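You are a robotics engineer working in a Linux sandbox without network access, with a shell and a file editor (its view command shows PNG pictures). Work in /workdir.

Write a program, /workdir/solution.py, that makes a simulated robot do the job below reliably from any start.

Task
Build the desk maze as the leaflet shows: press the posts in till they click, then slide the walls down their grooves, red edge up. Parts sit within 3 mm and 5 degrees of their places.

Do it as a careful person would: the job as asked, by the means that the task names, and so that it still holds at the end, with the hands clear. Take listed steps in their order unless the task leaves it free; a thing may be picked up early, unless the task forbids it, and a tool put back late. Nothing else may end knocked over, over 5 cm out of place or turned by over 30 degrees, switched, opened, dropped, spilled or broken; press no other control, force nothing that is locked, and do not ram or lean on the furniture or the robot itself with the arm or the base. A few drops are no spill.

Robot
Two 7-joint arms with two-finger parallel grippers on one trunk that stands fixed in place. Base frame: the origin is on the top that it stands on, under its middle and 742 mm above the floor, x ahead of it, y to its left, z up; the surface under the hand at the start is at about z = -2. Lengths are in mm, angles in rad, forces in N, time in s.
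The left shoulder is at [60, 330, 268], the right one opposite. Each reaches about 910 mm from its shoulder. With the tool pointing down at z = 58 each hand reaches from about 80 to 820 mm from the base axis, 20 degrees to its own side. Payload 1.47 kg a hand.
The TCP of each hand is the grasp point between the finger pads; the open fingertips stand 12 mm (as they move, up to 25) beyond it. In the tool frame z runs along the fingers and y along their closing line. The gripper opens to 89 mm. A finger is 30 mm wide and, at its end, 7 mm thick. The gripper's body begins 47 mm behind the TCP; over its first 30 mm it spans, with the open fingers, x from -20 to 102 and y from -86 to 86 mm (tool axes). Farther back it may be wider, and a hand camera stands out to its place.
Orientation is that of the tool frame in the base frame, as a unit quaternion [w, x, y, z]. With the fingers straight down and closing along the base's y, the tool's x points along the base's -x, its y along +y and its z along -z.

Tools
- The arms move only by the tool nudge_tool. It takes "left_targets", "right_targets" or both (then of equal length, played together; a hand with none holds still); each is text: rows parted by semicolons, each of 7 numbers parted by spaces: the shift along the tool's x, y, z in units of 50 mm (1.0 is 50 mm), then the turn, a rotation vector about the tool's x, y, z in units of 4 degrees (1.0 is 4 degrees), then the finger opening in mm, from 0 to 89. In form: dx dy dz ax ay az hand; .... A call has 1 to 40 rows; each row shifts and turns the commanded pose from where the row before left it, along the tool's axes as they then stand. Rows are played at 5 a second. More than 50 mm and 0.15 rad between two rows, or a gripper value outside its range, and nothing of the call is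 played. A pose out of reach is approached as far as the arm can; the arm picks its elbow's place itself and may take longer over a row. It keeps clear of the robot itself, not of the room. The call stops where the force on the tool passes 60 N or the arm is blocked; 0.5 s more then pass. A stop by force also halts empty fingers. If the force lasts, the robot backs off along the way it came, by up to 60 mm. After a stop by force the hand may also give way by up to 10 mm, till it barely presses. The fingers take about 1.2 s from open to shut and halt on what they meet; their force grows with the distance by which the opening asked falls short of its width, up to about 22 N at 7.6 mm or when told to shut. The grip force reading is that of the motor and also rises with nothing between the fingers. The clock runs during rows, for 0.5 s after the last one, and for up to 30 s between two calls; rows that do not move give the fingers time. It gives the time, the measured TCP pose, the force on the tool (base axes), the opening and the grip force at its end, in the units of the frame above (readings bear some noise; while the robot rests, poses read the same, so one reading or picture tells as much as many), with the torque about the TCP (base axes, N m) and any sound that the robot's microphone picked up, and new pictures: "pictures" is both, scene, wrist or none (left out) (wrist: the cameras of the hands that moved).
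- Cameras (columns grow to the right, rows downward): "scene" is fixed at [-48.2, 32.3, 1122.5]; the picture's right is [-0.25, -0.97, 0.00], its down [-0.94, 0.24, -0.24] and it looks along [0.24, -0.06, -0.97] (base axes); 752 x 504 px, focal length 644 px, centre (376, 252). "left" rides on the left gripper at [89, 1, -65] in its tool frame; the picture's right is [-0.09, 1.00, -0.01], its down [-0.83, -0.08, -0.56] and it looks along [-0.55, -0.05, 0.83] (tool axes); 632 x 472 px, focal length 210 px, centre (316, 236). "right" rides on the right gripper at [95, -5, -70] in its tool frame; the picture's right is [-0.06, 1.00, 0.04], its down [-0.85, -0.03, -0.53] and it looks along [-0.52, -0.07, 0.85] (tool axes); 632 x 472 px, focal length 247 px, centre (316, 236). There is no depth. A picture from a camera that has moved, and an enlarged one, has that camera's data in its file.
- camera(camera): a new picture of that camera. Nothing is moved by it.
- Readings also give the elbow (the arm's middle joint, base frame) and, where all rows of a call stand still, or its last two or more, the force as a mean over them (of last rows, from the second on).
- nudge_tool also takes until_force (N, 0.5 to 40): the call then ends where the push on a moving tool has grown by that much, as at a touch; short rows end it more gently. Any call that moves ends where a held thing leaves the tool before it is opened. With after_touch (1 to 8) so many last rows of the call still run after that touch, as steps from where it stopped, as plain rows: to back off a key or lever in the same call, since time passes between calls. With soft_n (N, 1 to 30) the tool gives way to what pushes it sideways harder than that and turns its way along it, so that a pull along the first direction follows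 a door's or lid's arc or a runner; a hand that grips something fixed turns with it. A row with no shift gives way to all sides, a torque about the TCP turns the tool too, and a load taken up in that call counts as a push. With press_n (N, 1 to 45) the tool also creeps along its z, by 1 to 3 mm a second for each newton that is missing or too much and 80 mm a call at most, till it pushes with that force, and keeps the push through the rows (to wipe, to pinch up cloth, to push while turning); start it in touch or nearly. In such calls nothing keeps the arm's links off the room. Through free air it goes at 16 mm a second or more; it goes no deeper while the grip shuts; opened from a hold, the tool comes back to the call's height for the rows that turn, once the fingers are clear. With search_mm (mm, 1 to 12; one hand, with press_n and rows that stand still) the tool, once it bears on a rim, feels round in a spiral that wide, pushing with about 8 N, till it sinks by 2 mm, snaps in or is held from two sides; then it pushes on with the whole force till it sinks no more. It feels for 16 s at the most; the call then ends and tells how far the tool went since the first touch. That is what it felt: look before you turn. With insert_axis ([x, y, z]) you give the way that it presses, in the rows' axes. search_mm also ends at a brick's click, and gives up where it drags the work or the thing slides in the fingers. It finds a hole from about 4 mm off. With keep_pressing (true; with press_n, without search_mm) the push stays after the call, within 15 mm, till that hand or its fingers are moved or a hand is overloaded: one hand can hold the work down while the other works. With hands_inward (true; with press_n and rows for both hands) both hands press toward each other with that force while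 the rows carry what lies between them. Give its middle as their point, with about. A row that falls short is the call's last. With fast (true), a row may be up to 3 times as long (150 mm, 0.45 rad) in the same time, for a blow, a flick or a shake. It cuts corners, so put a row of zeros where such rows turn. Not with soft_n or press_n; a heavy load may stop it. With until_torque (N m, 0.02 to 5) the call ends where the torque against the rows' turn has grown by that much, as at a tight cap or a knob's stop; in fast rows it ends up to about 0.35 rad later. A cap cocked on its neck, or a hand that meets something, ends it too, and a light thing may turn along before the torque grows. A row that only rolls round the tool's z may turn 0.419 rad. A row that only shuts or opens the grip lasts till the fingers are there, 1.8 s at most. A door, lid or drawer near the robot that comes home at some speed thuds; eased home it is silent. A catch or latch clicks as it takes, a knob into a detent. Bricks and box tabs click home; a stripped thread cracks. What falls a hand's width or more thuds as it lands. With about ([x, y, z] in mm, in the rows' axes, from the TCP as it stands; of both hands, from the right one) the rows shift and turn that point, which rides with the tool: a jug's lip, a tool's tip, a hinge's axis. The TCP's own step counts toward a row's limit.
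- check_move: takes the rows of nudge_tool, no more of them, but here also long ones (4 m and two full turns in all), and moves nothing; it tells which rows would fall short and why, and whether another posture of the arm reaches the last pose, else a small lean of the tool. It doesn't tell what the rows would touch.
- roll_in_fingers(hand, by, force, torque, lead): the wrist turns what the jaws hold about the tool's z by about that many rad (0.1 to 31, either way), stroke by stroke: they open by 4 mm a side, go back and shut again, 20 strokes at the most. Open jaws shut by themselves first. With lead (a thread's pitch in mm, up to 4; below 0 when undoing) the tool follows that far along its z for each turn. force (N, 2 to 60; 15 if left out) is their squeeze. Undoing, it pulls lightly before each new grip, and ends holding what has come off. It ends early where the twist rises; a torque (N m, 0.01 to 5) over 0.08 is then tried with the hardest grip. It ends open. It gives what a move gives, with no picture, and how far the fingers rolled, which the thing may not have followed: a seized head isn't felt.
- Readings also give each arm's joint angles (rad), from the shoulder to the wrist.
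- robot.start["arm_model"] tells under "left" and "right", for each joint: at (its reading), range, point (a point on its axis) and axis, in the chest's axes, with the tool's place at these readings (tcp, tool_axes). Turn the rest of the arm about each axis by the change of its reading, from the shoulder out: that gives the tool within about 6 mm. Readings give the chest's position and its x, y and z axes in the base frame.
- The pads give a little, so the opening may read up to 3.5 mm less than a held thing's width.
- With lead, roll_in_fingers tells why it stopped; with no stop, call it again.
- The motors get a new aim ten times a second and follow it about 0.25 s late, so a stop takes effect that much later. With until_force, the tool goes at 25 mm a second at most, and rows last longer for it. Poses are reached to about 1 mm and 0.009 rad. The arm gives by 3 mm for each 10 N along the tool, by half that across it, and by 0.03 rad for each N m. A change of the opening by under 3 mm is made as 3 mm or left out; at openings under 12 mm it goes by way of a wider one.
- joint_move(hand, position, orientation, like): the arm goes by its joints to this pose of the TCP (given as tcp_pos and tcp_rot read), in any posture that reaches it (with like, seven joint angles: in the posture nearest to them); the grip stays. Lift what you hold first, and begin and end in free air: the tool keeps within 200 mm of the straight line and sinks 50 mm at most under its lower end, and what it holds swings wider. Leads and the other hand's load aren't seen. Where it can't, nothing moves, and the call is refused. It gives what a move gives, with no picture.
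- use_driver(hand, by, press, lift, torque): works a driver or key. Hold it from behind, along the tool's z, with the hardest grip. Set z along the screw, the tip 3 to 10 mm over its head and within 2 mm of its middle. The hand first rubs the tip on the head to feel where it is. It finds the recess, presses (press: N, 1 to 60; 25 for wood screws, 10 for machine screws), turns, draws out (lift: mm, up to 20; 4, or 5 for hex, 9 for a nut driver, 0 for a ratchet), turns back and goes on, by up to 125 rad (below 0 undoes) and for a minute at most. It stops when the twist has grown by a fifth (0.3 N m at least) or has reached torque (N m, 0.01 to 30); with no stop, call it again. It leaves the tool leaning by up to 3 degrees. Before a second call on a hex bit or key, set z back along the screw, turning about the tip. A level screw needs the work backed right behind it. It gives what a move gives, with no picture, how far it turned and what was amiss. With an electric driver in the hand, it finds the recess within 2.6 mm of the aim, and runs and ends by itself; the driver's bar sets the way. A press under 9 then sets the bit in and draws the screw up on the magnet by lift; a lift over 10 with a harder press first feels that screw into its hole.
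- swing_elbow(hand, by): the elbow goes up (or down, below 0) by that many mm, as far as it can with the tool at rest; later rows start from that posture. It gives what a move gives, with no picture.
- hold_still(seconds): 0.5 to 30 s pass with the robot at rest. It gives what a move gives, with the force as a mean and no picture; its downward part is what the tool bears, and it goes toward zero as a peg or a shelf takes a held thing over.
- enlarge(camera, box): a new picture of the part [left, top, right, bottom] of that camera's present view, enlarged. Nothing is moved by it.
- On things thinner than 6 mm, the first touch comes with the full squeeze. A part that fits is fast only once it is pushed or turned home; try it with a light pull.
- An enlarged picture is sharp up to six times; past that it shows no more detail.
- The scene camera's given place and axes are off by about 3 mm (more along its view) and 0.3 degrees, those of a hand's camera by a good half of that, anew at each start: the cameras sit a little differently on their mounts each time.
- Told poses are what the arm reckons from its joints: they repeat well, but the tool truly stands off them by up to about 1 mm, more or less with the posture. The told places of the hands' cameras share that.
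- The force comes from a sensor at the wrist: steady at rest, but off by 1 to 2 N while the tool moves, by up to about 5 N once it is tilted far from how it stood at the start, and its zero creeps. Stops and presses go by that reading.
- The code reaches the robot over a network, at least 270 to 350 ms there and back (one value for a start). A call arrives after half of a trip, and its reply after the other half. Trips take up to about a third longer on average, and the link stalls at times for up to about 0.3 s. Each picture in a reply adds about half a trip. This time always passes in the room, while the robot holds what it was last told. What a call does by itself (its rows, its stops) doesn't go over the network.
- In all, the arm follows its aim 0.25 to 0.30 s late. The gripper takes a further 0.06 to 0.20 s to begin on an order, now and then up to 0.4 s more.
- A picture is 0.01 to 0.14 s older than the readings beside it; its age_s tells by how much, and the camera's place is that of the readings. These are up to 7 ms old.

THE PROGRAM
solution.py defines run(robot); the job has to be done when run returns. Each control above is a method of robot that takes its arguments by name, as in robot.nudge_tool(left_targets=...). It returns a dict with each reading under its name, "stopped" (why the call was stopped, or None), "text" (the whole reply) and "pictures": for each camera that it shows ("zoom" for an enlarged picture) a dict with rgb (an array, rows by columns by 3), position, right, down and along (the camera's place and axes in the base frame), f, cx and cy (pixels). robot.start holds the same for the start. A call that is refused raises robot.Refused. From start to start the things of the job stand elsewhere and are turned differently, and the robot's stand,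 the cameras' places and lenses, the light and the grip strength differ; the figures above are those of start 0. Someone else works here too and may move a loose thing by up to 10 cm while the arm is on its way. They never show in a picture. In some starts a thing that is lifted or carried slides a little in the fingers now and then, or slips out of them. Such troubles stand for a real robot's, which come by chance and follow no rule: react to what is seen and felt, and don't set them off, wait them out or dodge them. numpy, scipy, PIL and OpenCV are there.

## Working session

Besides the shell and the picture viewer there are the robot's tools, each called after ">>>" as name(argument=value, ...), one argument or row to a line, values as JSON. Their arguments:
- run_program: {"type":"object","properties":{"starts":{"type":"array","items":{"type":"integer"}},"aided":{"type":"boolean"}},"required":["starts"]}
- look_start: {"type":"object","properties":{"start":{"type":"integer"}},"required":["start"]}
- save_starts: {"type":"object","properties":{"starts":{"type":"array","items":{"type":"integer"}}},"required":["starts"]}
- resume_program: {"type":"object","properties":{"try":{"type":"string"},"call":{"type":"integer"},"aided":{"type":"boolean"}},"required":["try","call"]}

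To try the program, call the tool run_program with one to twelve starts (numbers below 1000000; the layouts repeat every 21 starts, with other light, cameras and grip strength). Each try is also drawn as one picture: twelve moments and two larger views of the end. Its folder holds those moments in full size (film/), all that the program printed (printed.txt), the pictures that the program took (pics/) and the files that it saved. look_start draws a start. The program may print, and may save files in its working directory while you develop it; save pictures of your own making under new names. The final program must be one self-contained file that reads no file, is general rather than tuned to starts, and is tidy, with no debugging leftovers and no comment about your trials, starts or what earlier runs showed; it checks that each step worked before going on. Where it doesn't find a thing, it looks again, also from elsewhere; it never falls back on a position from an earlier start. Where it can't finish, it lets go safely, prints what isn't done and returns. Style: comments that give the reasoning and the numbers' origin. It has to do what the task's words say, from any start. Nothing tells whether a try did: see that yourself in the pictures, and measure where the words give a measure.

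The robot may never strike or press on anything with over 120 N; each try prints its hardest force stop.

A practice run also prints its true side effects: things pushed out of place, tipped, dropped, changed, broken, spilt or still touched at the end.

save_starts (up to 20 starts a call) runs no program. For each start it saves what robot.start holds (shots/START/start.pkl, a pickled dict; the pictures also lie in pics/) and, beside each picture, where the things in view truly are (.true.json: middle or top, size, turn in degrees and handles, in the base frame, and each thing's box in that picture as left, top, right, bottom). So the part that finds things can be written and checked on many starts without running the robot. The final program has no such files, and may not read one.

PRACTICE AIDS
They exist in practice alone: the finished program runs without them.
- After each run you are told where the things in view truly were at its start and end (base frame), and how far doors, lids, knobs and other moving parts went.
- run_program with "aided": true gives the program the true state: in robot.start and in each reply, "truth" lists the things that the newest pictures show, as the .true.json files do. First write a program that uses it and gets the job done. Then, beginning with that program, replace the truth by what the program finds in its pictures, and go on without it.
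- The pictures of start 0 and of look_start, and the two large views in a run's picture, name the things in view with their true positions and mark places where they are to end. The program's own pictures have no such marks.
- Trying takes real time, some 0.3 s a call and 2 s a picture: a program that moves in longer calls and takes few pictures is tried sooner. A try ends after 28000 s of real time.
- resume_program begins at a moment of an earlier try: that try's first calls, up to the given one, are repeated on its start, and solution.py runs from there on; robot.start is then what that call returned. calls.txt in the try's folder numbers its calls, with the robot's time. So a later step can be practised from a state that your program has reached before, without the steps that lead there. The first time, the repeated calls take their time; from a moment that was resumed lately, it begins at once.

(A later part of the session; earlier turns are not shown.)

```bash
cd /workdir/src; cat p4*.py; sed -n 272,290p p8*.py; cat ../dev/mk.py
```

```text
# -------------------------------------------------------------------------- the parts

FITS = 0.58  # the picture of a part bears out 0.7 or more of its edges, that of another thing under 0.5
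OUTER, INNER, RED = range(3)  # kinds of edges: white on a darker ground, white on white, red on anything


class Shape:
    """A part as white and red boxes, with points along their edges for fitting.

    The origin is the middle of the part's body and z points to its red face.
    """

    def __init__(self, kind, white, red, scale, spacing):
        self.kind, self.scale = kind, scale
        self.boxes = scale * np.array([*white, *red])
        self.bounds = np.array([self.boxes.min((0, 1)), self.boxes.max((0, 1))])
        self.size = self.bounds[1] - self.bounds[0]
        rows = []
        for k, bounds in enumerate(self.boxes):
            is_red = k >= len(white)
            others = np.delete(self.boxes, k, 0)[is_red * len(white):]
            for along, a, b in itertools.product(range(3), (0, 1), (0, 1)):
                u, v = (along + 1) % 3, (along + 2) % 3
                low, high = bounds[:, along]
                gap = spacing / 2 if high - low < 15 else spacing  # short edges fix the ends
                count = int((high - low) / gap) if high - low > 1 else 0
                for t in (np.arange(count) + 1) / (count + 1):
                    point = np.zeros(3)
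                    point[[along, u, v]] = low + t * (high - low), bounds[a, u], bounds[b, v]
                    faces = (2 * a - 1) * np.eye(3)[u], (2 * b - 1) * np.eye(3)[v]
                    if not ((others[:, 0] < point + 0.01) & (point - 0.01 < others[:, 1])).all(1).any():
                        rows.append((point, np.eye(3)[along], faces, is_red))
        self.points, self.tangents, self.faces, self.red = (np.array(c) for c in zip(*rows))

    def edges(self, view, frame, every=1):
        """The edge points that face the camera, their outward normals in the picture, and their kinds."""
        eye = apply(inverse(frame), view.eye)
        facing = (np.einsum("nkd,nd->nk", self.faces, eye - self.points) > 0).sum(1)
        chosen = np.flatnonzero((facing == 1) | (facing == 2) & ~self.red)[::every]
        chosen = chosen[~crossed(self.points[chosen], eye, self.boxes)]
        points, tangents = self.points[chosen], self.tangents[chosen]
        out = unit(np.cross(tangents, eye - points))
        out *= np.where(np.sum(out * self.faces[chosen].sum(1), 1, keepdims=True) < 0, -1, 1)
        backed = crossed(2 * (points + 0.4 * out) - eye, eye, self.boxes) | (facing[chosen] == 2)
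        # An edge and the eye span a plane; its normal, in the camera's axes, is that of the edge's image.
        normals = unit(out @ (inverse(view.frame) @ frame)[:2, :3].T)
        return points, normals, np.where(self.red[chosen], RED, np.where(backed, INNER, OUTER))


def post_shape(scale):
    top, half = HEIGHT / 2, WIDTH / 2
    signs = list(itertools.product((-1, 1), repeat=2))
    ribs = [box((a * GROOVE / 2, a * half), (b * GROOVE / 2, b * half), (-top, top - CAP)) for a, b in signs]
    # The peg's last 2.5 mm taper to half its width.
    core = [box(CORE, CORE, (2.5 - top - PEG, top - CAP)), box(CORE / 2, CORE / 2, (-top - PEG, 0.9 - top - PEG))]
    caps = [box((a * CORE / 2, a * half), (b * CORE / 2, b * half), (top - CAP, top)) for a, b in signs]
    return Shape("post", ribs + core, caps + [box(CORE, CORE, (top - CAP, top))], scale, 1.2)


def wall_shape(scale):
    top = HEIGHT / 2
    white = [box(WALL_BODY, WIDTH, (-top, top - CAP)), box(WALL_LENGTH, TONGUE, (-top, top - CAP))]
    return Shape("wall", white, [box(WALL_BODY, WIDTH, (top - CAP, top))], scale, 2.0)


def nudged(frame, axes, change):
    """`frame` shifted along and turned about `axes` by the six numbers of `change`."""
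    return pose(frame[:3, 3] + axes @ change[:3], rotation(axes @ change[3:]) @ frame[:3, :3])


def edge_layers(view):
    """Brightness and redness. White stands out best in the red channel, as the mat is green."""
    return np.log(view.rgb[..., 0] + 8), 2 * np.clip(redness(view.rgb), 0.1, 0.9)


def strength(white, red, kinds):
    """How well a fall in brightness or redness suits an edge. In shade, white may be the darker side."""
    return np.where(kinds == RED, red, np.maximum(white, np.where(kinds == INNER, -1, -0.4) * white))


def match_part(view, shape, guesses, axes, spread, solids):
    """Slide each guess over a coarse map of the picture's edges: [(score, guess, shift along axes)]."""
    cell = max(shape.size.max() / 55 * view.pixels_per_mm(guesses[0][:3, 3]), 1.0)
    small = [cv2.resize(layer, None, fx=1 / cell, fy=1 / cell, interpolation=cv2.INTER_AREA)
             for layer in edge_layers(view)]
    slopes = [(cv2.Sobel(layer, -1, 1, 0) + 1j * cv2.Sobel(layer, -1, 0, 1)) / -4 for layer in small]
    known = cv2.resize(view.covered([grown(solid, 1.5) for solid in solids]), small[0].shape[::-1])
    maps = np.full((3, 24, *np.add(known.shape, 2)), 0.15, np.float32)
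    for kind, k in itertools.product(range(3), range(24)):
        falls = [(slope * np.exp(-1j * k * np.pi / 12)).real for slope in slopes]
        white, red = (fall * (fall / (np.abs(slope) + 1e-6)) ** 10 for fall, slope in zip(falls, slopes))
        answer = np.tanh(np.maximum(strength(white, red, kind), 0) / 0.25).astype(np.float32)
        answer = cv2.GaussianBlur(cv2.dilate(answer, None), (0, 0), 0.8)
        maps[kind, k, 1:-1, 1:-1] = np.where(known, 0.15 + 0.3 * answer, answer)  # those edges are spoken for

    middle = guesses[0][:3, 3]
    effect = (view.project(middle + axes.T) - view.project(middle)).T * spread[:3] / cell
    reach = np.ceil(np.abs(effect).sum(1)).astype(int)
    steps = np.mgrid[-reach[0]:reach[0] + 1, -reach[1]:reach[1] + 1].reshape(2, -1).T
    shifts = steps @ np.linalg.pinv(effect).T
    steps, shifts = (column[np.abs(shifts).max(1) <= 1] for column in (steps, shifts))
    matches = []
    for guess in guesses:
        points, normals, kinds = shape.edges(view, guess, every=3)
        cells = ((view.project(apply(guess, points)) + 0.5) // cell).astype(int) + 1
        columns, rows = (np.clip(cells[:, k] + steps[:, k, None], 0, maps.shape[3 - k] - 1) for k in (0, 1))
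        directions = np.round(bearing(normals.T) * 12 / np.pi).astype(int) % 24
        score = maps[kinds, directions, rows, columns] @ weights(normals) - 0.02 * np.sum(shifts ** 2, 1)
        matches.append((score.max(), guess, shifts[score.argmax()] * spread[:3]))
    return sorted(matches, key=lambda match: -match[0])


def lengthwise(normals):
    """Which edge points belong to the long sides. Those fit wherever the part has slid along them."""
    return np.abs(normals @ np.linalg.eigh(normals.T @ normals)[1][:, 1]) > 0.9


def weights(normals):
    """Weights that give the ends as much say as the long sides."""
    sides = lengthwise(normals)
    return 0.5 / np.where(sides, sides.sum(), (~sides).sum())


def fit_part(view, shape, guesses, axes, spread, solids=(), tries=2):
    """Lay a part's edges on those of the picture.

    `spread` says how far the part may be from a guess, along and about `axes`. The
    guesses that match best are refined by least squares on the edges found nearby.
    Returns the best pose and the share of its edges that the picture bears out.
    """
    density = view.pixels_per_mm(guesses[0][:3, 3])
    spread = np.asarray(spread, float)
    layers = [cv2.GaussianBlur(layer, (0, 0), max(0.15 * density, 0.9)) for layer in edge_layers(view)]

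    def refine(guess, change):
        for reach in (shape.size.max() / 25, shape.size.max() / 40, 1.0, 0.7, 0.7):
            frame = nudged(guess, axes, change)
            points, normals, kinds = shape.edges(view, frame)
            shown = view.shows(apply(frame, points), solids, border=6)
            columns, rows = view.project(apply(frame, points[shown])).round().astype(int).T
            shown[shown] = (kinds[shown] != INNER) | (view.rgb[rows, columns, 0] < 246)  # lost in the glare
            points, normals, kinds = points[shown], normals[shown], kinds[shown]
            if len(points) < 25:
                return guess, 0.0
            pixels = view.project(apply(frame, points))
            offsets = np.linspace(-1, 1, 41) * max(reach * density, 2.5)
            inner, outer = ((pixels + (offsets[:, None, None] + gap) * normals).astype(np.float32)
                            for gap in (-1.5, 1.5))
            slope = strength(*(cv2.remap(layer, inner, None, cv2.INTER_LINEAR, borderMode=cv2.BORDER_REPLICATE)
                               - cv2.remap(layer, outer, None, cv2.INTER_LINEAR, borderMode=cv2.BORDER_REPLICATE)
                               for layer in layers), kinds)
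            # Of several edges within reach, a near one goes before a stronger one.
            crests = (slope[1:-1] >= slope[:-2]) & (slope[1:-1] > slope[2:]) & (slope[1:-1] > 0.05)
            merit = crests * np.tanh(slope[1:-1] / 0.2) * (1 - 0.7 * (offsets[1:-1, None] / offsets[-1]) ** 2)
            found, trust = offsets[1:-1][merit.argmax(0)], merit.max(0)

            def misfit(x):
                moved = view.project(apply(nudged(guess, axes, x), points)) - pixels
                across = (np.sum(moved * normals, 1) - found) / density / 0.15
                # Points on one edge err alike, so all of them count as some 20 sightings.
                return np.r_[np.sign(across) * np.sqrt(np.log1p(across ** 2) * trust * 20 / len(points)),
                             2 * x / spread]

            change = least_squares(misfit, change, x_scale=spread, max_nfev=12).x
        borne_out = np.minimum(2 * trust, 1) * (np.abs(found) < max(0.35 * density, 1))
        sides = lengthwise(normals)
        return nudged(guess, axes, change), np.sqrt(np.prod([borne_out[group].sum() / max(group.sum(), 8)
                                                            for group in (sides, ~sides)]))

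    return max((refine(guess, np.r_[moved, 0, 0, 0])
                for _, guess, moved in match_part(view, shape, guesses, axes, spread, solids)[:tries]),
               key=lambda fit: fit[1])


def resting_poses(shape, frame, eye, levels, pitches=(0,), roll_step=90):
    """Ways in which a part that is seen about like `frame` may rest on one of these levels."""
    long = shape.size.argmax()
    flat = turn(y=np.pi / 2) if long == 2 else np.eye(4)  # its length along x
    # A post's four sides are alike but not its ends; a wall's ends are alike but not its sides.
    rolls = np.arange(0, 90 if long == 2 else 360, roll_step)
    yaws = bearing(frame[:, long]) / DEG + np.add.outer((0, 180)[:1 + (long == 2)], np.arange(-28, 29, 7)).ravel()
    ray = apply(frame, shape.bounds.mean(0)) - eye
    poses = []
    for level, yaw, pitch, roll in itertools.product(levels, yaws, pitches, rolls):
        turned = turn(z=yaw * DEG) @ turn(y=pitch * DEG) @ turn(x=roll * DEG) @ flat
        height = level + np.abs(turned[2, :3]) @ shape.size / 2
        poses.append(shift(*(eye + ray * (height - eye[2]) / ray[2])) @ turned @ shift(*-shape.bounds.mean(0)))
    return poses


def locate_part(view, shape, frame, levels, solids):
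    """Fit a loose part that is near `frame`: first as lying level; then as propped, raised or on an end."""
    reach = max(shape.size.max() / 4, 14)
    level = fit_part(view, shape, resting_poses(shape, frame, view.eye, levels),
                     np.eye(3), (reach, reach, 0.5, 0.02, 0.02, 0.15), solids, tries=3)
    if level[1] > 0.72:
        return level
    # A wall's whole red top leaves no doubt of it, even with its sides lost in the shade.
    tops = [top for z in levels for top in spot_walls(view, z, shape.scale) if apart(top, frame) < HEIGHT]
    if tops and shape.kind == "wall":
        top, share = fit_part(view, shape, tops, np.eye(3), (3, 3, 0.5, 0.02, 0.02, 0.05), solids)
        if share > max(0.45, level[1] - 0.05):
            return top, max(share, FITS)
    guesses = (resting_poses(shape, frame, view.eye, levels, (*range(-35, 36, 7), 90, -90), 15)
               + resting_poses(shape, frame, view.eye, max(levels) + np.array([WIDTH, HEIGHT])))
    propped = fit_part(view, shape, guesses, np.eye(3), (reach, reach, 5, 0.2, 0.2, 0.2), solids, tries=6)
    return propped if propped[1] > level[1] + 0.1 else level


def spot_walls(view, level, scale):
    """Poses of walls that stand on `level`, found by their red tops."""
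    red = redness(cv2.GaussianBlur(view.rgb, (0, 0), 0.6))
    found = []
    for frame, length, width, fill, colours in patches(view, red > 0.4, level + HEIGHT * scale):
        if (abs(length / scale - WALL_BODY) < 9 and 7 < width / scale < 19 and fill > 0.6
                and np.median(redness(colours)) > 0.5):
            found.append(frame @ shift(z=-HEIGHT / 2 * scale))
    return found


def spot_bars(view, centre, half, length, width):
    """White bars of this size on the level of `centre`: [(pose, contrast)], x along the bar.

    A bar counts by the least of its contrasts to the strips along both sides and
    across both ends, so longer or broader white things do not answer.
    """
    step = length / 20
    image, to_base = view.flattened(shift(*centre), half, step)
    # White is bright in both red and blue; the mat and the board are dark in both.
    dim, bright = np.moveaxis(np.log(np.sort(image[..., ::2], 2) + 8), 2, 0).copy()
    size = int((length / 2 + 18) / step)
    y, x = np.mgrid[-size:size + 1, -size:size + 1] * step
    angles = np.arange(18) * 10 * DEG
    scores = []
    for angle in angles:
        along, across = x * np.cos(angle) + y * np.sin(angle), y * np.cos(angle) - x * np.sin(angle)

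        def mean(layer, a0, a1, c0, c1):
            area = ((along >= a0) & (along <= a1) & (across >= c0) & (across <= c1)).astype(np.float32)
            return cv2.filter2D(layer, -1, area / area.sum(), borderType=cv2.BORDER_REPLICATE)

        a, c = length / 2, width / 2
        inside = np.min([mean(dim, k * a / 3.3, (k + 2) * a / 3.3, 1 - c, c - 1) for k in (-3, -1, 1)], 0)
        around = np.sort([mean(bright, -a, a, c + 5, c + 10), mean(bright, -a, a, -c - 10, -c - 5),
                          mean(bright, a + 8, a + 14, -c, c), mean(bright, -a - 14, -a - 8, -c, c)], 0)
        scores.append(inside - 0.6 * around[3] - 0.4 * around[2])
    best, which = np.max(scores, 0), np.argmax(scores, 0)
    tops = (best == ndimage.maximum_filter(best, 17)) & (best > 0.1)
    return [(pose(to_base((c, r))) @ turn(z=angles[which[r, c]]), best[r, c]) for r, c in np.argwhere(tops)]
        return (mark - self.desk.board.at(node)[:3, 3]) * (1, 1, 0)

    # Handling parts

    def choose(self, parts, place):
        """The part that is easiest to take: (part, Approach, Grasp), or None."""
        for limit in (3, 20):  # the awkward grasps are many, so they are weighed only when no easy one is left
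            best = None
            for part in sorted(parts, key=lambda part: part.cost):
                choice = self.planner.pick(part, place, limit)
                part.cost = choice[0].cost if choice else max(part.cost, limit)
                if choice:
                    best, limit = (part, *choice), min(part.cost, 3)
            if best:
                return best
        return None

    def drag(self, part):
        """Draw a part that is hemmed in toward the open, with the fingertips on its top."""
# python dev/mk.py [final | extra.py]
import sys,glob,re
s=''.join(open(f).read() for f in sorted(glob.glob('/workdir/src/p*.py')))
if sys.argv[1:]==['final']:
    s=''.join(l for l in s.splitlines(True) if not re.match(r'\s*log\(',l))
else:
    s+=open('/workdir/dev/dbg.py').read()+''.join(open(f).read() for f in sys.argv[1:])
open('/workdir/solution.py','w').write(s); compile(s,'solution.py','exec'); print(s.count('\n'),'lines')
```

```bash
cd /workdir/dev; rm -rf ../src_bak7; cp -r ../src ../src_bak7; python mk.py final; python chk.py; python mk.py; ls ../runs | tail -3
```

```text
2153 lines
unused globals []
unknown attrs ['HALF', 'Refused', 'STEP', '_replace', 'arm', 'askew', 'camera', 'check_move', 'endwise', 'enlarge', 'gap', 'hover', 'joint_move', 'lean', 'nudge_tool', 'start', 'suppress', 'x']
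unused defs ['__init__', 'run']
long lines []
2263 lines
046_start235
047_start222
048_start222
```

>>> run_program(
  starts=[231,232,233,234,241,243,244,246,248,249,250,256],
)

```text
start 231: the program ran to its end; ended at 1575 s after 760 calls; force stops 0; side effects: none; picture: runs/049_start231/film.png
truly, at the start (base frame, mm): short wall middle [401.0, 175.0, 16.0], turned -1.0 degrees; short wall middle [120.0, -32.0, 16.0], turned 46.0 degrees; short wall middle [533.0, 434.0, 16.0], turned 20.0 degrees; short wall middle [211.0, -300.0, 16.0], turned -18.0 degrees; short wall middle [422.0, 217.0, 16.0], turned 5.0 degrees; short wall middle [74.0, -150.0, 16.0], turned -98.0 degrees; short wall middle [550.0, 283.0, 16.0], turned -73.0 degrees; short wall middle [429.0, -271.0, 16.0], turned -122.0 degrees; short wall middle [409.0, 438.0, 16.0], turned 78.0 degrees; short wall middle [374.0, -456.0, 16.0], turned 165.0 degrees; short wall middle [402.0, 297.0, 16.0], turned 14.0 degrees; short wall middle [467.0, -287.0, 16.0], turned 76.0 degrees; grooved post middle [178.0, 147.0, 4.0], turned 173.0 degrees; grooved post middle [277.0, 262.0, 4.0], turned 139.0 degrees; grooved post middle [193.0, 271.0, 4.0], turned 45.0 degrees; grooved post middle [171.0, 324.0, 4.0], turned -22.0 degrees
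truly, at the end (base frame, mm): short wall middle [439.0, -118.0, 32.0], turned -89.0 degrees; short wall middle [245.0, -122.0, 32.0], turned 91.0 degrees; short wall middle [386.0, 123.0, 32.0], turned 1.0 degrees; short wall middle [242.0, 72.0, 32.0], turned 91.0 degrees; short wall middle [289.0, 121.0, 32.0], turned 1.0 degrees; short wall middle [243.0, -25.0, 32.0], turned 91.0 degrees; short wall middle [391.0, -168.0, 32.0], turned -179.0 degrees; short wall middle [437.0, -21.0, 32.0], turned -89.0 degrees; short wall middle [436.0, 76.0, 32.0], turned 91.0 degrees; short wall middle [291.0, 24.0, 32.0], turned -179.0 degrees; short wall middle [389.0, -70.0, 32.0], turned 1.0 degrees; short wall middle [294.0, -170.0, 32.0], turned -179.0 degrees; grooved post middle [244.0, -73.0, 28.0], turned -179.0 degrees; grooved post middle [339.0, 25.0, 28.0], turned -179.0 degrees; grooved post middle [341.0, -72.0, 28.0], turned -179.0 degrees; grooved post middle [343.0, -168.0, 28.0], turned -179.0 degrees
The maze is built.

start 232: the program ran to its end; ended at 1708 s after 806 calls; force stops 0; side effects: none; picture: runs/049_start232/film.png
truly, at the start (base frame, mm): short wall middle [123.0, 42.0, 12.0], turned -128.0 degrees; short wall middle [215.0, -253.0, 12.0], turned -108.0 degrees; short wall middle [210.0, 258.0, 12.0], turned 1.0 degrees; short wall middle [165.0, -66.0, 12.0], turned -94.0 degrees; short wall middle [583.0, 263.0, 12.0], turned -5.0 degrees; short wall middle [416.0, -282.0, 12.0], turned -100.0 degrees; short wall middle [413.0, 269.0, 12.0], turned -151.0 degrees; short wall middle [499.0, -298.0, 12.0], turned -167.0 degrees; short wall middle [183.0, 194.0, 12.0], turned -157.0 degrees; short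 wall middle [107.0, -234.0, 12.0], turned 0.0 degrees; grooved post middle [376.0, 183.0, 1.0], turned -177.0 degrees; grooved post middle [539.0, 400.0, 1.0], turned 161.0 degrees; grooved post middle [357.0, 438.0, 1.0], turned 93.0 degrees; grooved post middle [330.0, 307.0, 1.0], turned -90.0 degrees; grooved post middle [383.0, -251.0, 1.0], turned -139.0 degrees; grooved post middle [482.0, -128.0, 1.0], turned 103.0 degrees
truly, at the end (base frame, mm): short wall middle [383.0, -151.0, 28.0], turned 173.0 degrees; short wall middle [418.0, 129.0, 28.0], turned -7.0 degrees; short wall middle [290.0, -139.0, 28.0], turned -7.0 degrees; short wall middle [395.0, -57.0, 28.0], turned 173.0 degrees; short wall middle [314.0, 47.0, 28.0], turned 173.0 degrees; short wall middle [437.0, -110.0, 28.0], turned -97.0 degrees; short wall middle [325.0, 141.0, 28.0], turned -7.0 degrees; short wall middle [448.0, -16.0, 28.0], turned -97.0 degrees; short wall middle [460.0, 77.0, 28.0], turned -97.0 degrees; short wall middle [272.0, 100.0, 28.0], turned -97.0 degrees; short wall middle [261.0, 6.0, 28.0], turned -97.0 degrees; short wall middle [250.0, -87.0, 28.0], turned 83.0 degrees; grooved post middle [337.0, -145.0, 24.0], turned 173.0 degrees; grooved post middle [372.0, 135.0, 24.0], turned 173.0 degrees; grooved post middle [255.0, -40.0, 24.0], turned 173.0 degrees; grooved post middle [267.0, 53.0, 24.0], turned 173.0 degrees
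A post has slipped out of the left hand.
A post has slipped out of the right hand.
The maze is built.

start 233: the program ran to its end; ended at 1565 s after 729 calls; force stops 0; side effects: none; picture: runs/049_start233/film.png
truly, at the start (base frame, mm): short wall middle [429.0, 532.0, 12.0], turned 76.0 degrees; short wall middle [158.0, 103.0, 12.0], turned -100.0 degrees; short wall middle [134.0, 253.0, 12.0], turned -91.0 degrees; short wall middle [187.0, -38.0, 12.0], turned 57.0 degrees; short wall middle [333.0, 326.0, 12.0], turned -31.0 degrees; short wall middle [341.0, -209.0, 12.0], turned 45.0 degrees; short wall middle [434.0, 340.0, 12.0], turned 103.0 degrees; short wall middle [396.0, -423.0, 12.0], turned 22.0 degrees; short wall middle [180.0, 449.0, 12.0], turned -53.0 degrees; short wall middle [84.0, -119.0, 12.0], turned -6.0 degrees; short wall middle [522.0, 384.0, 12.0], turned 82.0 degrees; short wall middle [418.0, -197.0, 12.0], turned -99.0 degrees; grooved post middle [217.0, 278.0, 0.0], turned -135.0 degrees; grooved post middle [385.0, 369.0, 0.0], turned -111.0 degrees; grooved post middle [124.0, 120.0, 0.0], turned 80.0 degrees; grooved post middle [498.0, 298.0, 0.0], turned -103.0 degrees
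truly, at the end (base frame, mm): short wall middle [405.0, 205.0, 28.0], turned -1.0 degrees; short wall middle [305.0, 109.0, 28.0], turned -1.0 degrees; short wall middle [254.0, -37.0, 28.0], turned 89.0 degrees; short wall middle [450.0, 57.0, 28.0], turned 89.0 degrees; short wall middle [401.0, 10.0, 28.0], turned -1.0 degrees; short wall middle [452.0, 155.0, 28.0], turned 89.0 degrees; short wall middle [307.0, 207.0, 28.0], turned -1.0 degrees; short wall middle [449.0, -39.0, 28.0], turned 89.0 degrees; short wall middle [256.0, 61.0, 28.0], turned -91.0 degrees; short wall middle [257.0, 159.0, 28.0], turned -91.0 degrees; short wall middle [400.0, -87.0, 28.0], turned -1.0 degrees; short wall middle [302.0, -85.0, 28.0], turned -1.0 degrees; grooved post middle [352.0, 11.0, 24.0], turned 89.0 degrees; grooved post middle [356.0, 205.0, 24.0], turned 179.0 degrees; grooved post middle [354.0, 108.0, 24.0], turned 179.0 degrees; grooved post middle [257.0, 110.0, 24.0], turned 179.0 degrees
The maze is built.

start 234: the program ran to its end; ended at 1503 s after 734 calls; force stops 0; side effects: none; picture: runs/049_start234/film.png
truly, at the start (base frame, mm): short wall middle [230.0, 395.0, 12.0], turned 28.0 degrees; short wall middle [160.0, -80.0, 12.0], turned 156.0 degrees; short wall middle [201.0, 238.0, 12.0], turned -118.0 degrees; short wall middle [177.0, 36.0, 12.0], turned -105.0 degrees; short wall middle [596.0, 299.0, 12.0], turned 128.0 degrees; short wall middle [306.0, -180.0, 12.0], turned 93.0 degrees; short wall middle [281.0, 463.0, 12.0], turned 139.0 degrees; short wall middle [181.0, -219.0, 12.0], turned 114.0 degrees; short wall middle [462.0, 251.0, 12.0], turned -108.0 degrees; short wall middle [359.0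, -422.0, 12.0], turned 173.0 degrees; short wall middle [279.0, 248.0, 12.0], turned 60.0 degrees; short wall middle [561.0, -236.0, 12.0], turned 31.0 degrees; grooved post middle [632.0, 461.0, 1.0], turned 104.0 degrees; grooved post middle [536.0, 367.0, 1.0], turned -109.0 degrees; grooved post middle [463.0, 484.0, 1.0], turned -62.0 degrees; grooved post middle [397.0, 287.0, 1.0], turned -165.0 degrees
truly, at the end (base frame, mm): short wall middle [393.0, -102.0, 27.0], turned -7.0 degrees; short wall middle [404.0, -13.0, 27.0], turned 173.0 degrees; short wall middle [267.0, -41.0, 27.0], turned -97.0 degrees; short wall middle [443.0, -64.0, 27.0], turned -97.0 degrees; short wall middle [428.0, 162.0, 27.0], turned -8.0 degrees; short wall middle [466.0, 113.0, 27.0], turned 83.0 degrees; short wall middle [328.0, 85.0, 27.0], turned -7.0 degrees; short wall middle [278.0, 47.0, 27.0], turned -97.0 degrees; short wall middle [305.0, -91.0, 27.0], turned 173.0 degrees; short wall middle [455.0, 24.0, 27.0], turned -97.0 degrees; short wall middle [339.0, 174.0, 27.0], turned 172.0 degrees; short wall middle [289.0, 136.0, 27.0], turned 83.0 degrees; grooved post middle [460.0, 69.0, 23.0], turned 172.0 degrees; grooved post middle [360.0, -8.0, 23.0], turned 82.0 degrees; grooved post middle [372.0, 80.0, 23.0], turned 172.0 degrees; grooved post middle [349.0, -96.0, 23.0], turned 172.0 degrees
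A post has slipped out of the left hand.
The maze is built.

start 241: the program ran to its end; ended at 245 s after 107 calls; force stops 0; side effects: none; picture: runs/049_start241/film.png
truly, at the start (base frame, mm): short wall middle [108.0, 182.0, 11.0], turned -177.0 degrees; short wall middle [41.0, -127.0, 11.0], turned -7.0 degrees; short wall middle [204.0, 275.0, 11.0], turned 38.0 degrees; short wall middle [423.0, -421.0, 11.0], turned -138.0 degrees; short wall middle [382.0, 434.0, 11.0], turned -92.0 degrees; short wall middle [237.0, -305.0, 11.0], turned -50.0 degrees; short wall middle [345.0, 246.0, 11.0], turned -151.0 degrees; short wall middle [427.0, 145.0, 11.0], turned 151.0 degrees; short wall middle [353.0, -326.0, 11.0], turned 121.0 degrees; short wall middle [527.0, 240.0, 11.0], turned 157.0 degrees; short wall middle [351.0, -510.0, 11.0], turned -15.0 degrees; grooved post middle [285.0, 436.0, -1.0], turned 106.0 degrees; grooved post middle [546.0, 312.0, -1.0], turned -4.0 degrees; grooved post middle [485.0, 424.0, -1.0], turned 67.0 degrees; grooved post middle [530.0, 184.0, -1.0], turned -158.0 degrees; grooved post middle [256.0, -230.0, -1.0], turned 152.0 degrees
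truly, at the end (base frame, mm): short wall middle [108.0, 182.0, 11.0], turned -177.0 degrees; short wall middle [41.0, -127.0, 11.0], turned -7.0 degrees; short wall middle [204.0, 275.0, 11.0], turned 38.0 degrees; short wall middle [423.0, -421.0, 11.0], turned -138.0 degrees; short wall middle [382.0, 434.0, 11.0], turned -92.0 degrees; short wall middle [237.0, -305.0, 11.0], turned -50.0 degrees; short wall middle [345.0, 246.0, 11.0], turned -151.0 degrees; short wall middle [191.0, -507.0, 11.0], turned -150.0 degrees; short wall middle [427.0, 145.0, 11.0], turned 151.0 degrees; short wall middle [353.0, -326.0, 11.0], turned 121.0 degrees; short wall middle [527.0, 240.0, 11.0], turned 157.0 degrees; short wall middle [351.0, -510.0, 11.0], turned -15.0 degrees; grooved post middle [285.0, 436.0, -1.0], turned 106.0 degrees; grooved post middle [546.0, 312.0, -1.0], turned -4.0 degrees; grooved post middle [485.0, 424.0, -1.0], turned 67.0 degrees; grooved post middle [530.0, 184.0, -1.0], turned -158.0 degrees
Not finished: too few sockets are to be seen.
Posts missing: [(1, 0), (2, 0), (0, 1), (1, 1), (2, 1), (3, 1), (1, 2), (2, 2)]
Walls missing: all

start 243: the program ran to its end; ended at 1614 s after 766 calls; force stops 0; side effects: none; picture: runs/049_start243/film.png
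truly, at the start (base frame, mm): short wall middle [486.0, 339.0, 12.0], turned 51.0 degrees; short wall middle [244.0, -267.0, 12.0], turned -77.0 degrees; short wall middle [211.0, 437.0, 12.0], turned 112.0 degrees; short wall middle [132.0, 13.0, 12.0], turned 162.0 degrees; short wall middle [104.0, 181.0, 12.0], turned 72.0 degrees; short wall middle [538.0, -273.0, 12.0], turned -124.0 degrees; short wall middle [371.0, 456.0, 12.0], turned 44.0 degrees; short wall middle [322.0, -224.0, 12.0], turned 4.0 degrees; short wall middle [367.0, 296.0, 12.0], turned 19.0 degrees; short wall middle [46.0, -230.0, 12.0], turned 39.0 degrees; short wall middle [488.0, 243.0, 12.0], turned -158.0 degrees; short wall middle [359.0, -295.0, 12.0], turned -123.0 degrees; grooved post middle [218.0, 288.0, -1.0], turned -139.0 degrees; grooved post middle [285.0, 265.0, -1.0], turned -170.0 degrees; grooved post middle [356.0, 248.0, -1.0], turned 166.0 degrees; grooved post middle [183.0, 223.0, -1.0], turned 173.0 degrees
truly, at the end (base frame, mm): short wall middle [432.0, -73.0, 29.0], turned 94.0 degrees; short wall middle [386.0, -127.0, 29.0], turned 5.0 degrees; short wall middle [217.0, 112.0, 29.0], turned -86.0 degrees; short wall middle [285.0, -135.0, 29.0], turned -175.0 degrees; short wall middle [362.0, 174.0, 29.0], turned 4.0 degrees; short wall middle [262.0, 165.0, 29.0], turned 4.0 degrees; short wall middle [425.0, 27.0, 29.0], turned -86.0 degrees; short wall middle [271.0, 65.0, 29.0], turned 4.0 degrees; short wall middle [417.0, 127.0, 29.0], turned 94.0 degrees; short wall middle [232.0, -89.0, 29.0], turned -86.0 degrees; short wall middle [224.0, 11.0, 29.0], turned 94.0 degrees; short wall middle [378.0, -26.0, 29.0], turned 4.0 degrees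; grooved post middle [428.0, -23.0, 25.0], turned -86.0 degrees; grooved post middle [228.0, -38.0, 25.0], turned -175.0 degrees; grooved post middle [313.0, 169.0, 25.0], turned -176.0 degrees; grooved post middle [328.0, -31.0, 25.0], turned -176.0 degrees
A post has slipped out of the left hand.
The maze is built.

start 244: the program ran to its end; ended at 1496 s after 716 calls; force stops 0; side effects: none; picture: runs/049_start244/film.png
truly, at the start (base frame, mm): short wall middle [121.0, -46.0, 11.0], turned 2.0 degrees; short wall middle [205.0, -348.0, 11.0], turned -100.0 degrees; short wall middle [166.0, 93.0, 11.0], turned -75.0 degrees; short wall middle [298.0, -352.0, 11.0], turned 176.0 degrees; short wall middle [79.0, 228.0, 11.0], turned -140.0 degrees; short wall middle [322.0, -405.0, 11.0], turned -157.0 degrees; short wall middle [484.0, -6.0, 11.0], turned 80.0 degrees; short wall middle [82.0, -205.0, 11.0], turned 89.0 degrees; short wall middle [366.0, 152.0, 11.0], turned 151.0 degrees; short wall middle [132.0, -148.0, 11.0], turned 86.0 degrees; short wall middle [536.0, 122.0, 11.0], turned -2.0 degrees; short wall middle [451.0, -489.0, 11.0], turned -4.0 degrees; grooved post middle [327.0, 118.0, -2.0], turned 24.0 degrees; grooved post middle [442.0, 103.0, -2.0], turned -52.0 degrees; grooved post middle [339.0, 338.0, -2.0], turned 44.0 degrees; grooved post middle [280.0, 239.0, -2.0], turned -136.0 degrees
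truly, at the end (base frame, mm): short wall middle [253.0, -256.0, 28.0], turned -5.0 degrees; short wall middle [216.0, -97.0, 28.0], turned -95.0 degrees; short wall middle [365.0, -162.0, 28.0], turned -5.0 degrees; short wall middle [272.0, -50.0, 28.0], turned 175.0 degrees; short wall middle [207.0, -200.0, 28.0], turned 85.0 degrees; short wall middle [431.0, -13.0, 28.0], turned -95.0 degrees; short wall middle [383.0, 43.0, 28.0], turned 175.0 degrees; short wall middle [225.0, 5.0, 28.0], turned 85.0 degrees; short wall middle [422.0, -115.0, 28.0], turned 85.0 degrees; short wall middle [281.0, 52.0, 28.0], turned -5.0 degrees; short wall middle [356.0, -265.0, 28.0], turned -5.0 degrees; short wall middle [412.0, -219.0, 28.0], turned 85.0 degrees; grooved post middle [333.0, 47.0, 24.0], turned 175.0 degrees; grooved post middle [426.0, -64.0, 24.0], turned 175.0 degrees; grooved post middle [211.0, -148.0, 24.0], turned 175.0 degrees; grooved post middle [305.0, -260.0, 24.0], turned 85.0 degrees
The maze is built.

start 246: the program ran to its end; ended at 1661 s after 806 calls; force stops 0; side effects: none; picture: runs/049_start246/film.png
truly, at the start (base frame, mm): short wall middle [391.0, 656.0, 9.0], turned 11.0 degrees; short wall middle [460.0, -111.0, 9.0], turned 124.0 degrees; short wall middle [459.0, -219.0, 9.0], turned -124.0 degrees; short wall middle [561.0, 494.0, 9.0], turned 98.0 degrees; short wall middle [64.0, -106.0, 9.0], turned -49.0 degrees; short wall middle [79.0, 458.0, 9.0], turned 112.0 degrees; short wall middle [120.0, 182.0, 9.0], turned -84.0 degrees; short wall middle [379.0, 454.0, 9.0], turned 89.0 degrees; short wall middle [120.0, -6.0, 9.0], turned -152.0 degrees; short wall middle [111.0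, 562.0, 9.0], turned 109.0 degrees; short wall middle [257.0, -279.0, 9.0], turned 28.0 degrees; grooved post middle [486.0, 340.0, -2.0], turned -43.0 degrees; grooved post middle [517.0, 574.0, -2.0], turned -7.0 degrees; grooved post middle [446.0, 441.0, -2.0], turned -132.0 degrees; grooved post middle [193.0, 493.0, -2.0], turned 46.0 degrees; grooved post middle [370.0, -24.0, -2.0], turned -89.0 degrees
truly, at the end (base frame, mm): short wall middle [295.0, 329.0, 25.0], turned 177.0 degrees; short wall middle [421.0, 93.0, 25.0], turned 87.0 degrees; short wall middle [239.0, 102.0, 25.0], turned -93.0 degrees; short wall middle [426.0, 186.0, 25.0], turned -93.0 degrees; short wall middle [282.0, 54.0, 25.0], turned -2.0 degrees; short wall middle [373.0, 50.0, 25.0], turned -3.0 degrees; short wall middle [243.0, 194.0, 25.0], turned -92.0 degrees; short wall middle [386.0, 324.0, 25.0], turned -2.0 degrees; short wall middle [378.0, 141.0, 25.0], turned -2.0 degrees; short wall middle [247.0, 285.0, 25.0], turned 88.0 degrees; short wall middle [291.0, 237.0, 25.0], turned -2.0 degrees; short wall middle [429.0, 276.0, 25.0], turned -92.0 degrees; grooved post middle [428.0, 231.0, 21.0], turned 177.0 degrees; grooved post middle [332.0, 144.0, 21.0], turned 177.0 degrees; grooved post middle [340.0, 327.0, 21.0], turned 177.0 degrees; grooved post middle [328.0, 52.0, 21.0], turned 177.0 degrees
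The maze is built.

start 248: the program ran to its end; ended at 1447 s after 709 calls; force stops 0; side effects: none; picture: runs/049_start248/film.png
truly, at the start (base frame, mm): short wall middle [634.0, 306.0, 9.0], turned 59.0 degrees; short wall middle [179.0, -289.0, 9.0], turned -122.0 degrees; short wall middle [209.0, 296.0, 9.0], turned -97.0 degrees; short wall middle [256.0, -324.0, 9.0], turned 70.0 degrees; short wall middle [374.0, 141.0, 9.0], turned -51.0 degrees; short wall middle [105.0, -159.0, 9.0], turned 165.0 degrees; short wall middle [148.0, 200.0, 9.0], turned 138.0 degrees; short wall middle [310.0, -288.0, 9.0], turned -93.0 degrees; short wall middle [380.0, 405.0, 9.0], turned 49.0 degrees; short wall middle [430.0, -289.0, 9.0], turned -90.0 degrees; short wall middle [580.0, 341.0, 9.0], turned 69.0 degrees; short wall middle [501.0, -331.0, 9.0], turned -11.0 degrees; grooved post middle [469.0, 144.0, -2.0], turned -10.0 degrees; grooved post middle [298.0, 147.0, -2.0], turned 31.0 degrees; grooved post middle [524.0, 173.0, -2.0], turned 141.0 degrees; grooved post middle [271.0, 291.0, -2.0], turned 49.0 degrees
truly, at the end (base frame, mm): short wall middle [251.0, -47.0, 24.0], turned 80.0 degrees; short wall middle [234.0, -136.0, 24.0], turned -100.0 degrees; short wall middle [266.0, 43.0, 24.0], turned -100.0 degrees; short wall middle [318.0, 79.0, 24.0], turned 170.0 degrees; short wall middle [445.0, 11.0, 24.0], turned -100.0 degrees; short wall middle [360.0, -204.0, 24.0], turned 170.0 degrees; short wall middle [271.0, -188.0, 24.0], turned 170.0 degrees; short wall middle [303.0, -10.0, 24.0], turned -10.0 degrees; short wall middle [376.0, -115.0, 24.0], turned -10.0 degrees; short wall middle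 [429.0, -78.0, 24.0], turned -100.0 degrees; short wall middle [413.0, -167.0, 24.0], turned 80.0 degrees; short wall middle [408.0, 64.0, 24.0], turned -10.0 degrees; grooved post middle [332.0, -107.0, 21.0], turned 170.0 degrees; grooved post middle [242.0, -91.0, 21.0], turned 170.0 degrees; grooved post middle [316.0, -196.0, 21.0], turned 170.0 degrees; grooved post middle [437.0, -33.0, 21.0], turned 170.0 degrees
The maze is built.

start 249: the program ran to its end; ended at 1752 s after 808 calls; force stops 0; side effects: none; picture: runs/049_start249/film.png
truly, at the start (base frame, mm): short wall middle [133.0, 176.0, 12.0], turned 91.0 degrees; short wall middle [470.0, 517.0, 12.0], turned 82.0 degrees; short wall middle [576.0, -258.0, 12.0], turned 65.0 degrees; short wall middle [236.0, 329.0, 12.0], turned 131.0 degrees; short wall middle [93.0, -169.0, 12.0], turned -105.0 degrees; short wall middle [354.0, 310.0, 12.0], turned -106.0 degrees; short wall middle [422.0, 308.0, 12.0], turned -108.0 degrees; short wall middle [271.0, -240.0, 12.0], turned 23.0 degrees; short wall middle [586.0, 382.0, 12.0], turned -68.0 degrees; short wall middle [587.0, -355.0, 12.0], turned -111.0 degrees; grooved post middle [588.0, 262.0, 1.0], turned 88.0 degrees; grooved post middle [522.0, 110.0, -1.0], turned -42.0 degrees; grooved post middle [222.0, 230.0, -1.0], turned 44.0 degrees; grooved post middle [503.0, 421.0, -1.0], turned -73.0 degrees; grooved post middle [153.0, -23.0, -1.0], turned 117.0 degrees; grooved post middle [175.0, -249.0, -1.0], turned 102.0 degrees
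truly, at the end (base frame, mm): short wall middle [413.0, -114.0, 28.0], turned 178.0 degrees; short wall middle [415.0, -15.0, 28.0], turned -1.0 degrees; short wall middle [464.0, -66.0, 28.0], turned 89.0 degrees; short wall middle [321.0, 185.0, 28.0], turned 179.0 degrees; short wall middle [271.0, 136.0, 28.0], turned 89.0 degrees; short wall middle [421.0, 182.0, 28.0], turned -1.0 degrees; short wall middle [320.0, 86.0, 28.0], turned 178.0 degrees; short wall middle [267.0, -61.0, 28.0], turned 89.0 degrees; short wall middle [469.0, 132.0, 28.0], turned -92.0 degrees; short wall middle [466.0, 33.0, 28.0], turned 89.0 degrees; short wall middle [315.0, -112.0, 28.0], turned 178.0 degrees; short wall middle [269.0, 38.0, 28.0], turned -92.0 degrees; grooved post middle [465.0, -16.0, 24.0], turned 179.0 degrees; grooved post middle [364.0, -112.0, 24.0], turned 179.0 degrees; grooved post middle [366.0, -14.0, 24.0], turned 179.0 degrees; grooved post middle [371.0, 183.0, 24.0], turned 179.0 degrees
The maze is built.

start 250: the program ran to its end; ended at 2228 s after 994 calls; force stops 0; side effects: none; picture: runs/049_start250/film.png
truly, at the start (base frame, mm): short wall middle [228.0, 292.0, 12.0], turned -162.0 degrees; short wall middle [463.0, -183.0, 12.0], turned 123.0 degrees; short wall middle [102.0, 150.0, 12.0], turned -23.0 degrees; short wall middle [333.0, -178.0, 12.0], turned 137.0 degrees; short wall middle [446.0, 296.0, 12.0], turned -79.0 degrees; short wall middle [117.0, -55.0, 12.0], turned 112.0 degrees; short wall middle [379.0, -442.0, 12.0], turned 34.0 degrees; short wall middle [308.0, 313.0, 12.0], turned -113.0 degrees; short wall middle [227.0, -250.0, 12.0], turned 77.0 degrees; short wall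 middle [479.0, 393.0, 12.0], turned 84.0 degrees; short wall middle [515.0, -397.0, 12.0], turned -29.0 degrees; grooved post middle [214.0, 361.0, -1.0], turned -178.0 degrees; grooved post middle [373.0, 467.0, 3.0], turned 89.0 degrees; grooved post middle [387.0, 375.0, -1.0], turned 4.0 degrees; grooved post middle [401.0, 276.0, -1.0], turned 21.0 degrees; grooved post middle [158.0, -45.0, -1.0], turned 144.0 degrees
truly, at the end (base frame, mm): short wall middle [356.0, 219.0, 30.0], turned -174.0 degrees; short wall middle [253.0, 209.0, 30.0], turned -174.0 degrees; short wall middle [217.0, 48.0, 30.0], turned -84.0 degrees; short wall middle [377.0, 13.0, 30.0], turned -174.0 degrees; short wall middle [424.0, 70.0, 30.0], turned -84.0 degrees; short wall middle [207.0, 152.0, 30.0], turned 96.0 degrees; short wall middle [228.0, -55.0, 30.0], turned -85.0 degrees; short wall middle [414.0, 173.0, 30.0], turned 96.0 degrees; short wall middle [264.0, 105.0, 30.0], turned -174.0 degrees; short wall middle [388.0, -91.0, 30.0], turned -174.0 degrees; short wall middle [435.0, -34.0, 30.0], turned 96.0 degrees; short wall middle [285.0, -102.0, 30.0], turned 6.0 degrees; grooved post middle [419.0, 121.0, 25.0], turned -174.0 degrees; grooved post middle [429.0, 18.0, 25.0], turned -175.0 degrees; grooved post middle [223.0, -4.0, 25.0], turned -175.0 degrees; grooved post middle [326.0, 7.0, 25.0], turned -174.0 degrees
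The maze is built.

start 256: the program ran to its end; ended at 1716 s after 819 calls; force stops 0; side effects: none; picture: runs/049_start256/film.png
truly, at the start (base frame, mm): short wall middle [573.0, 297.0, 19.0], turned -49.0 degrees; short wall middle [63.0, -115.0, 19.0], turned 61.0 degrees; short wall middle [554.0, 433.0, 19.0], turned 112.0 degrees; short wall middle [408.0, -296.0, 19.0], turned -8.0 degrees; short wall middle [454.0, 201.0, 19.0], turned 9.0 degrees; short wall middle [114.0, -257.0, 19.0], turned 168.0 degrees; short wall middle [358.0, 196.0, 19.0], turned -49.0 degrees; short wall middle [236.0, -321.0, 19.0], turned 155.0 degrees; short wall middle [226.0, 398.0, 19.0], turned 134.0 degrees; short wall middle [472.0, -20.0, 19.0], turned -95.0 degrees; short wall middle [71.0, 165.0, 19.0], turned -10.0 degrees; short wall middle [345.0, -527.0, 19.0], turned 128.0 degrees; grooved post middle [449.0, 244.0, 6.0], turned 25.0 degrees; grooved post middle [81.0, 55.0, 6.0], turned -47.0 degrees; grooved post middle [116.0, 236.0, 6.0], turned 91.0 degrees; grooved post middle [240.0, 269.0, 6.0], turned 45.0 degrees
truly, at the end (base frame, mm): short wall middle [294.0, 122.0, 36.0], turned -9.0 degrees; short wall middle [345.0, -195.0, 36.0], turned -9.0 degrees; short wall middle [404.0, -153.0, 36.0], turned 81.0 degrees; short wall middle [436.0, 47.0, 36.0], turned 81.0 degrees; short wall middle [420.0, -53.0, 36.0], turned 81.0 degrees; short wall middle [202.0, -121.0, 36.0], turned 81.0 degrees; short wall middle [277.0, 22.0, 36.0], turned -9.0 degrees; short wall middle [245.0, -179.0, 36.0], turned 171.0 degrees; short wall middle [393.0, 106.0, 36.0], turned 171.0 degrees; short wall middle [219.0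, -21.0, 36.0], turned 81.0 degrees; short wall middle [235.0, 79.0, 36.0], turned 81.0 degrees; short wall middle [361.0, -95.0, 36.0], turned 171.0 degrees; grooved post middle [211.0, -71.0, 32.0], turned 171.0 degrees; grooved post middle [327.0, 13.0, 32.0], turned 171.0 degrees; grooved post middle [311.0, -87.0, 32.0], turned 171.0 degrees; grooved post middle [343.0, 114.0, 32.0], turned 171.0 degrees
The maze is built.
```

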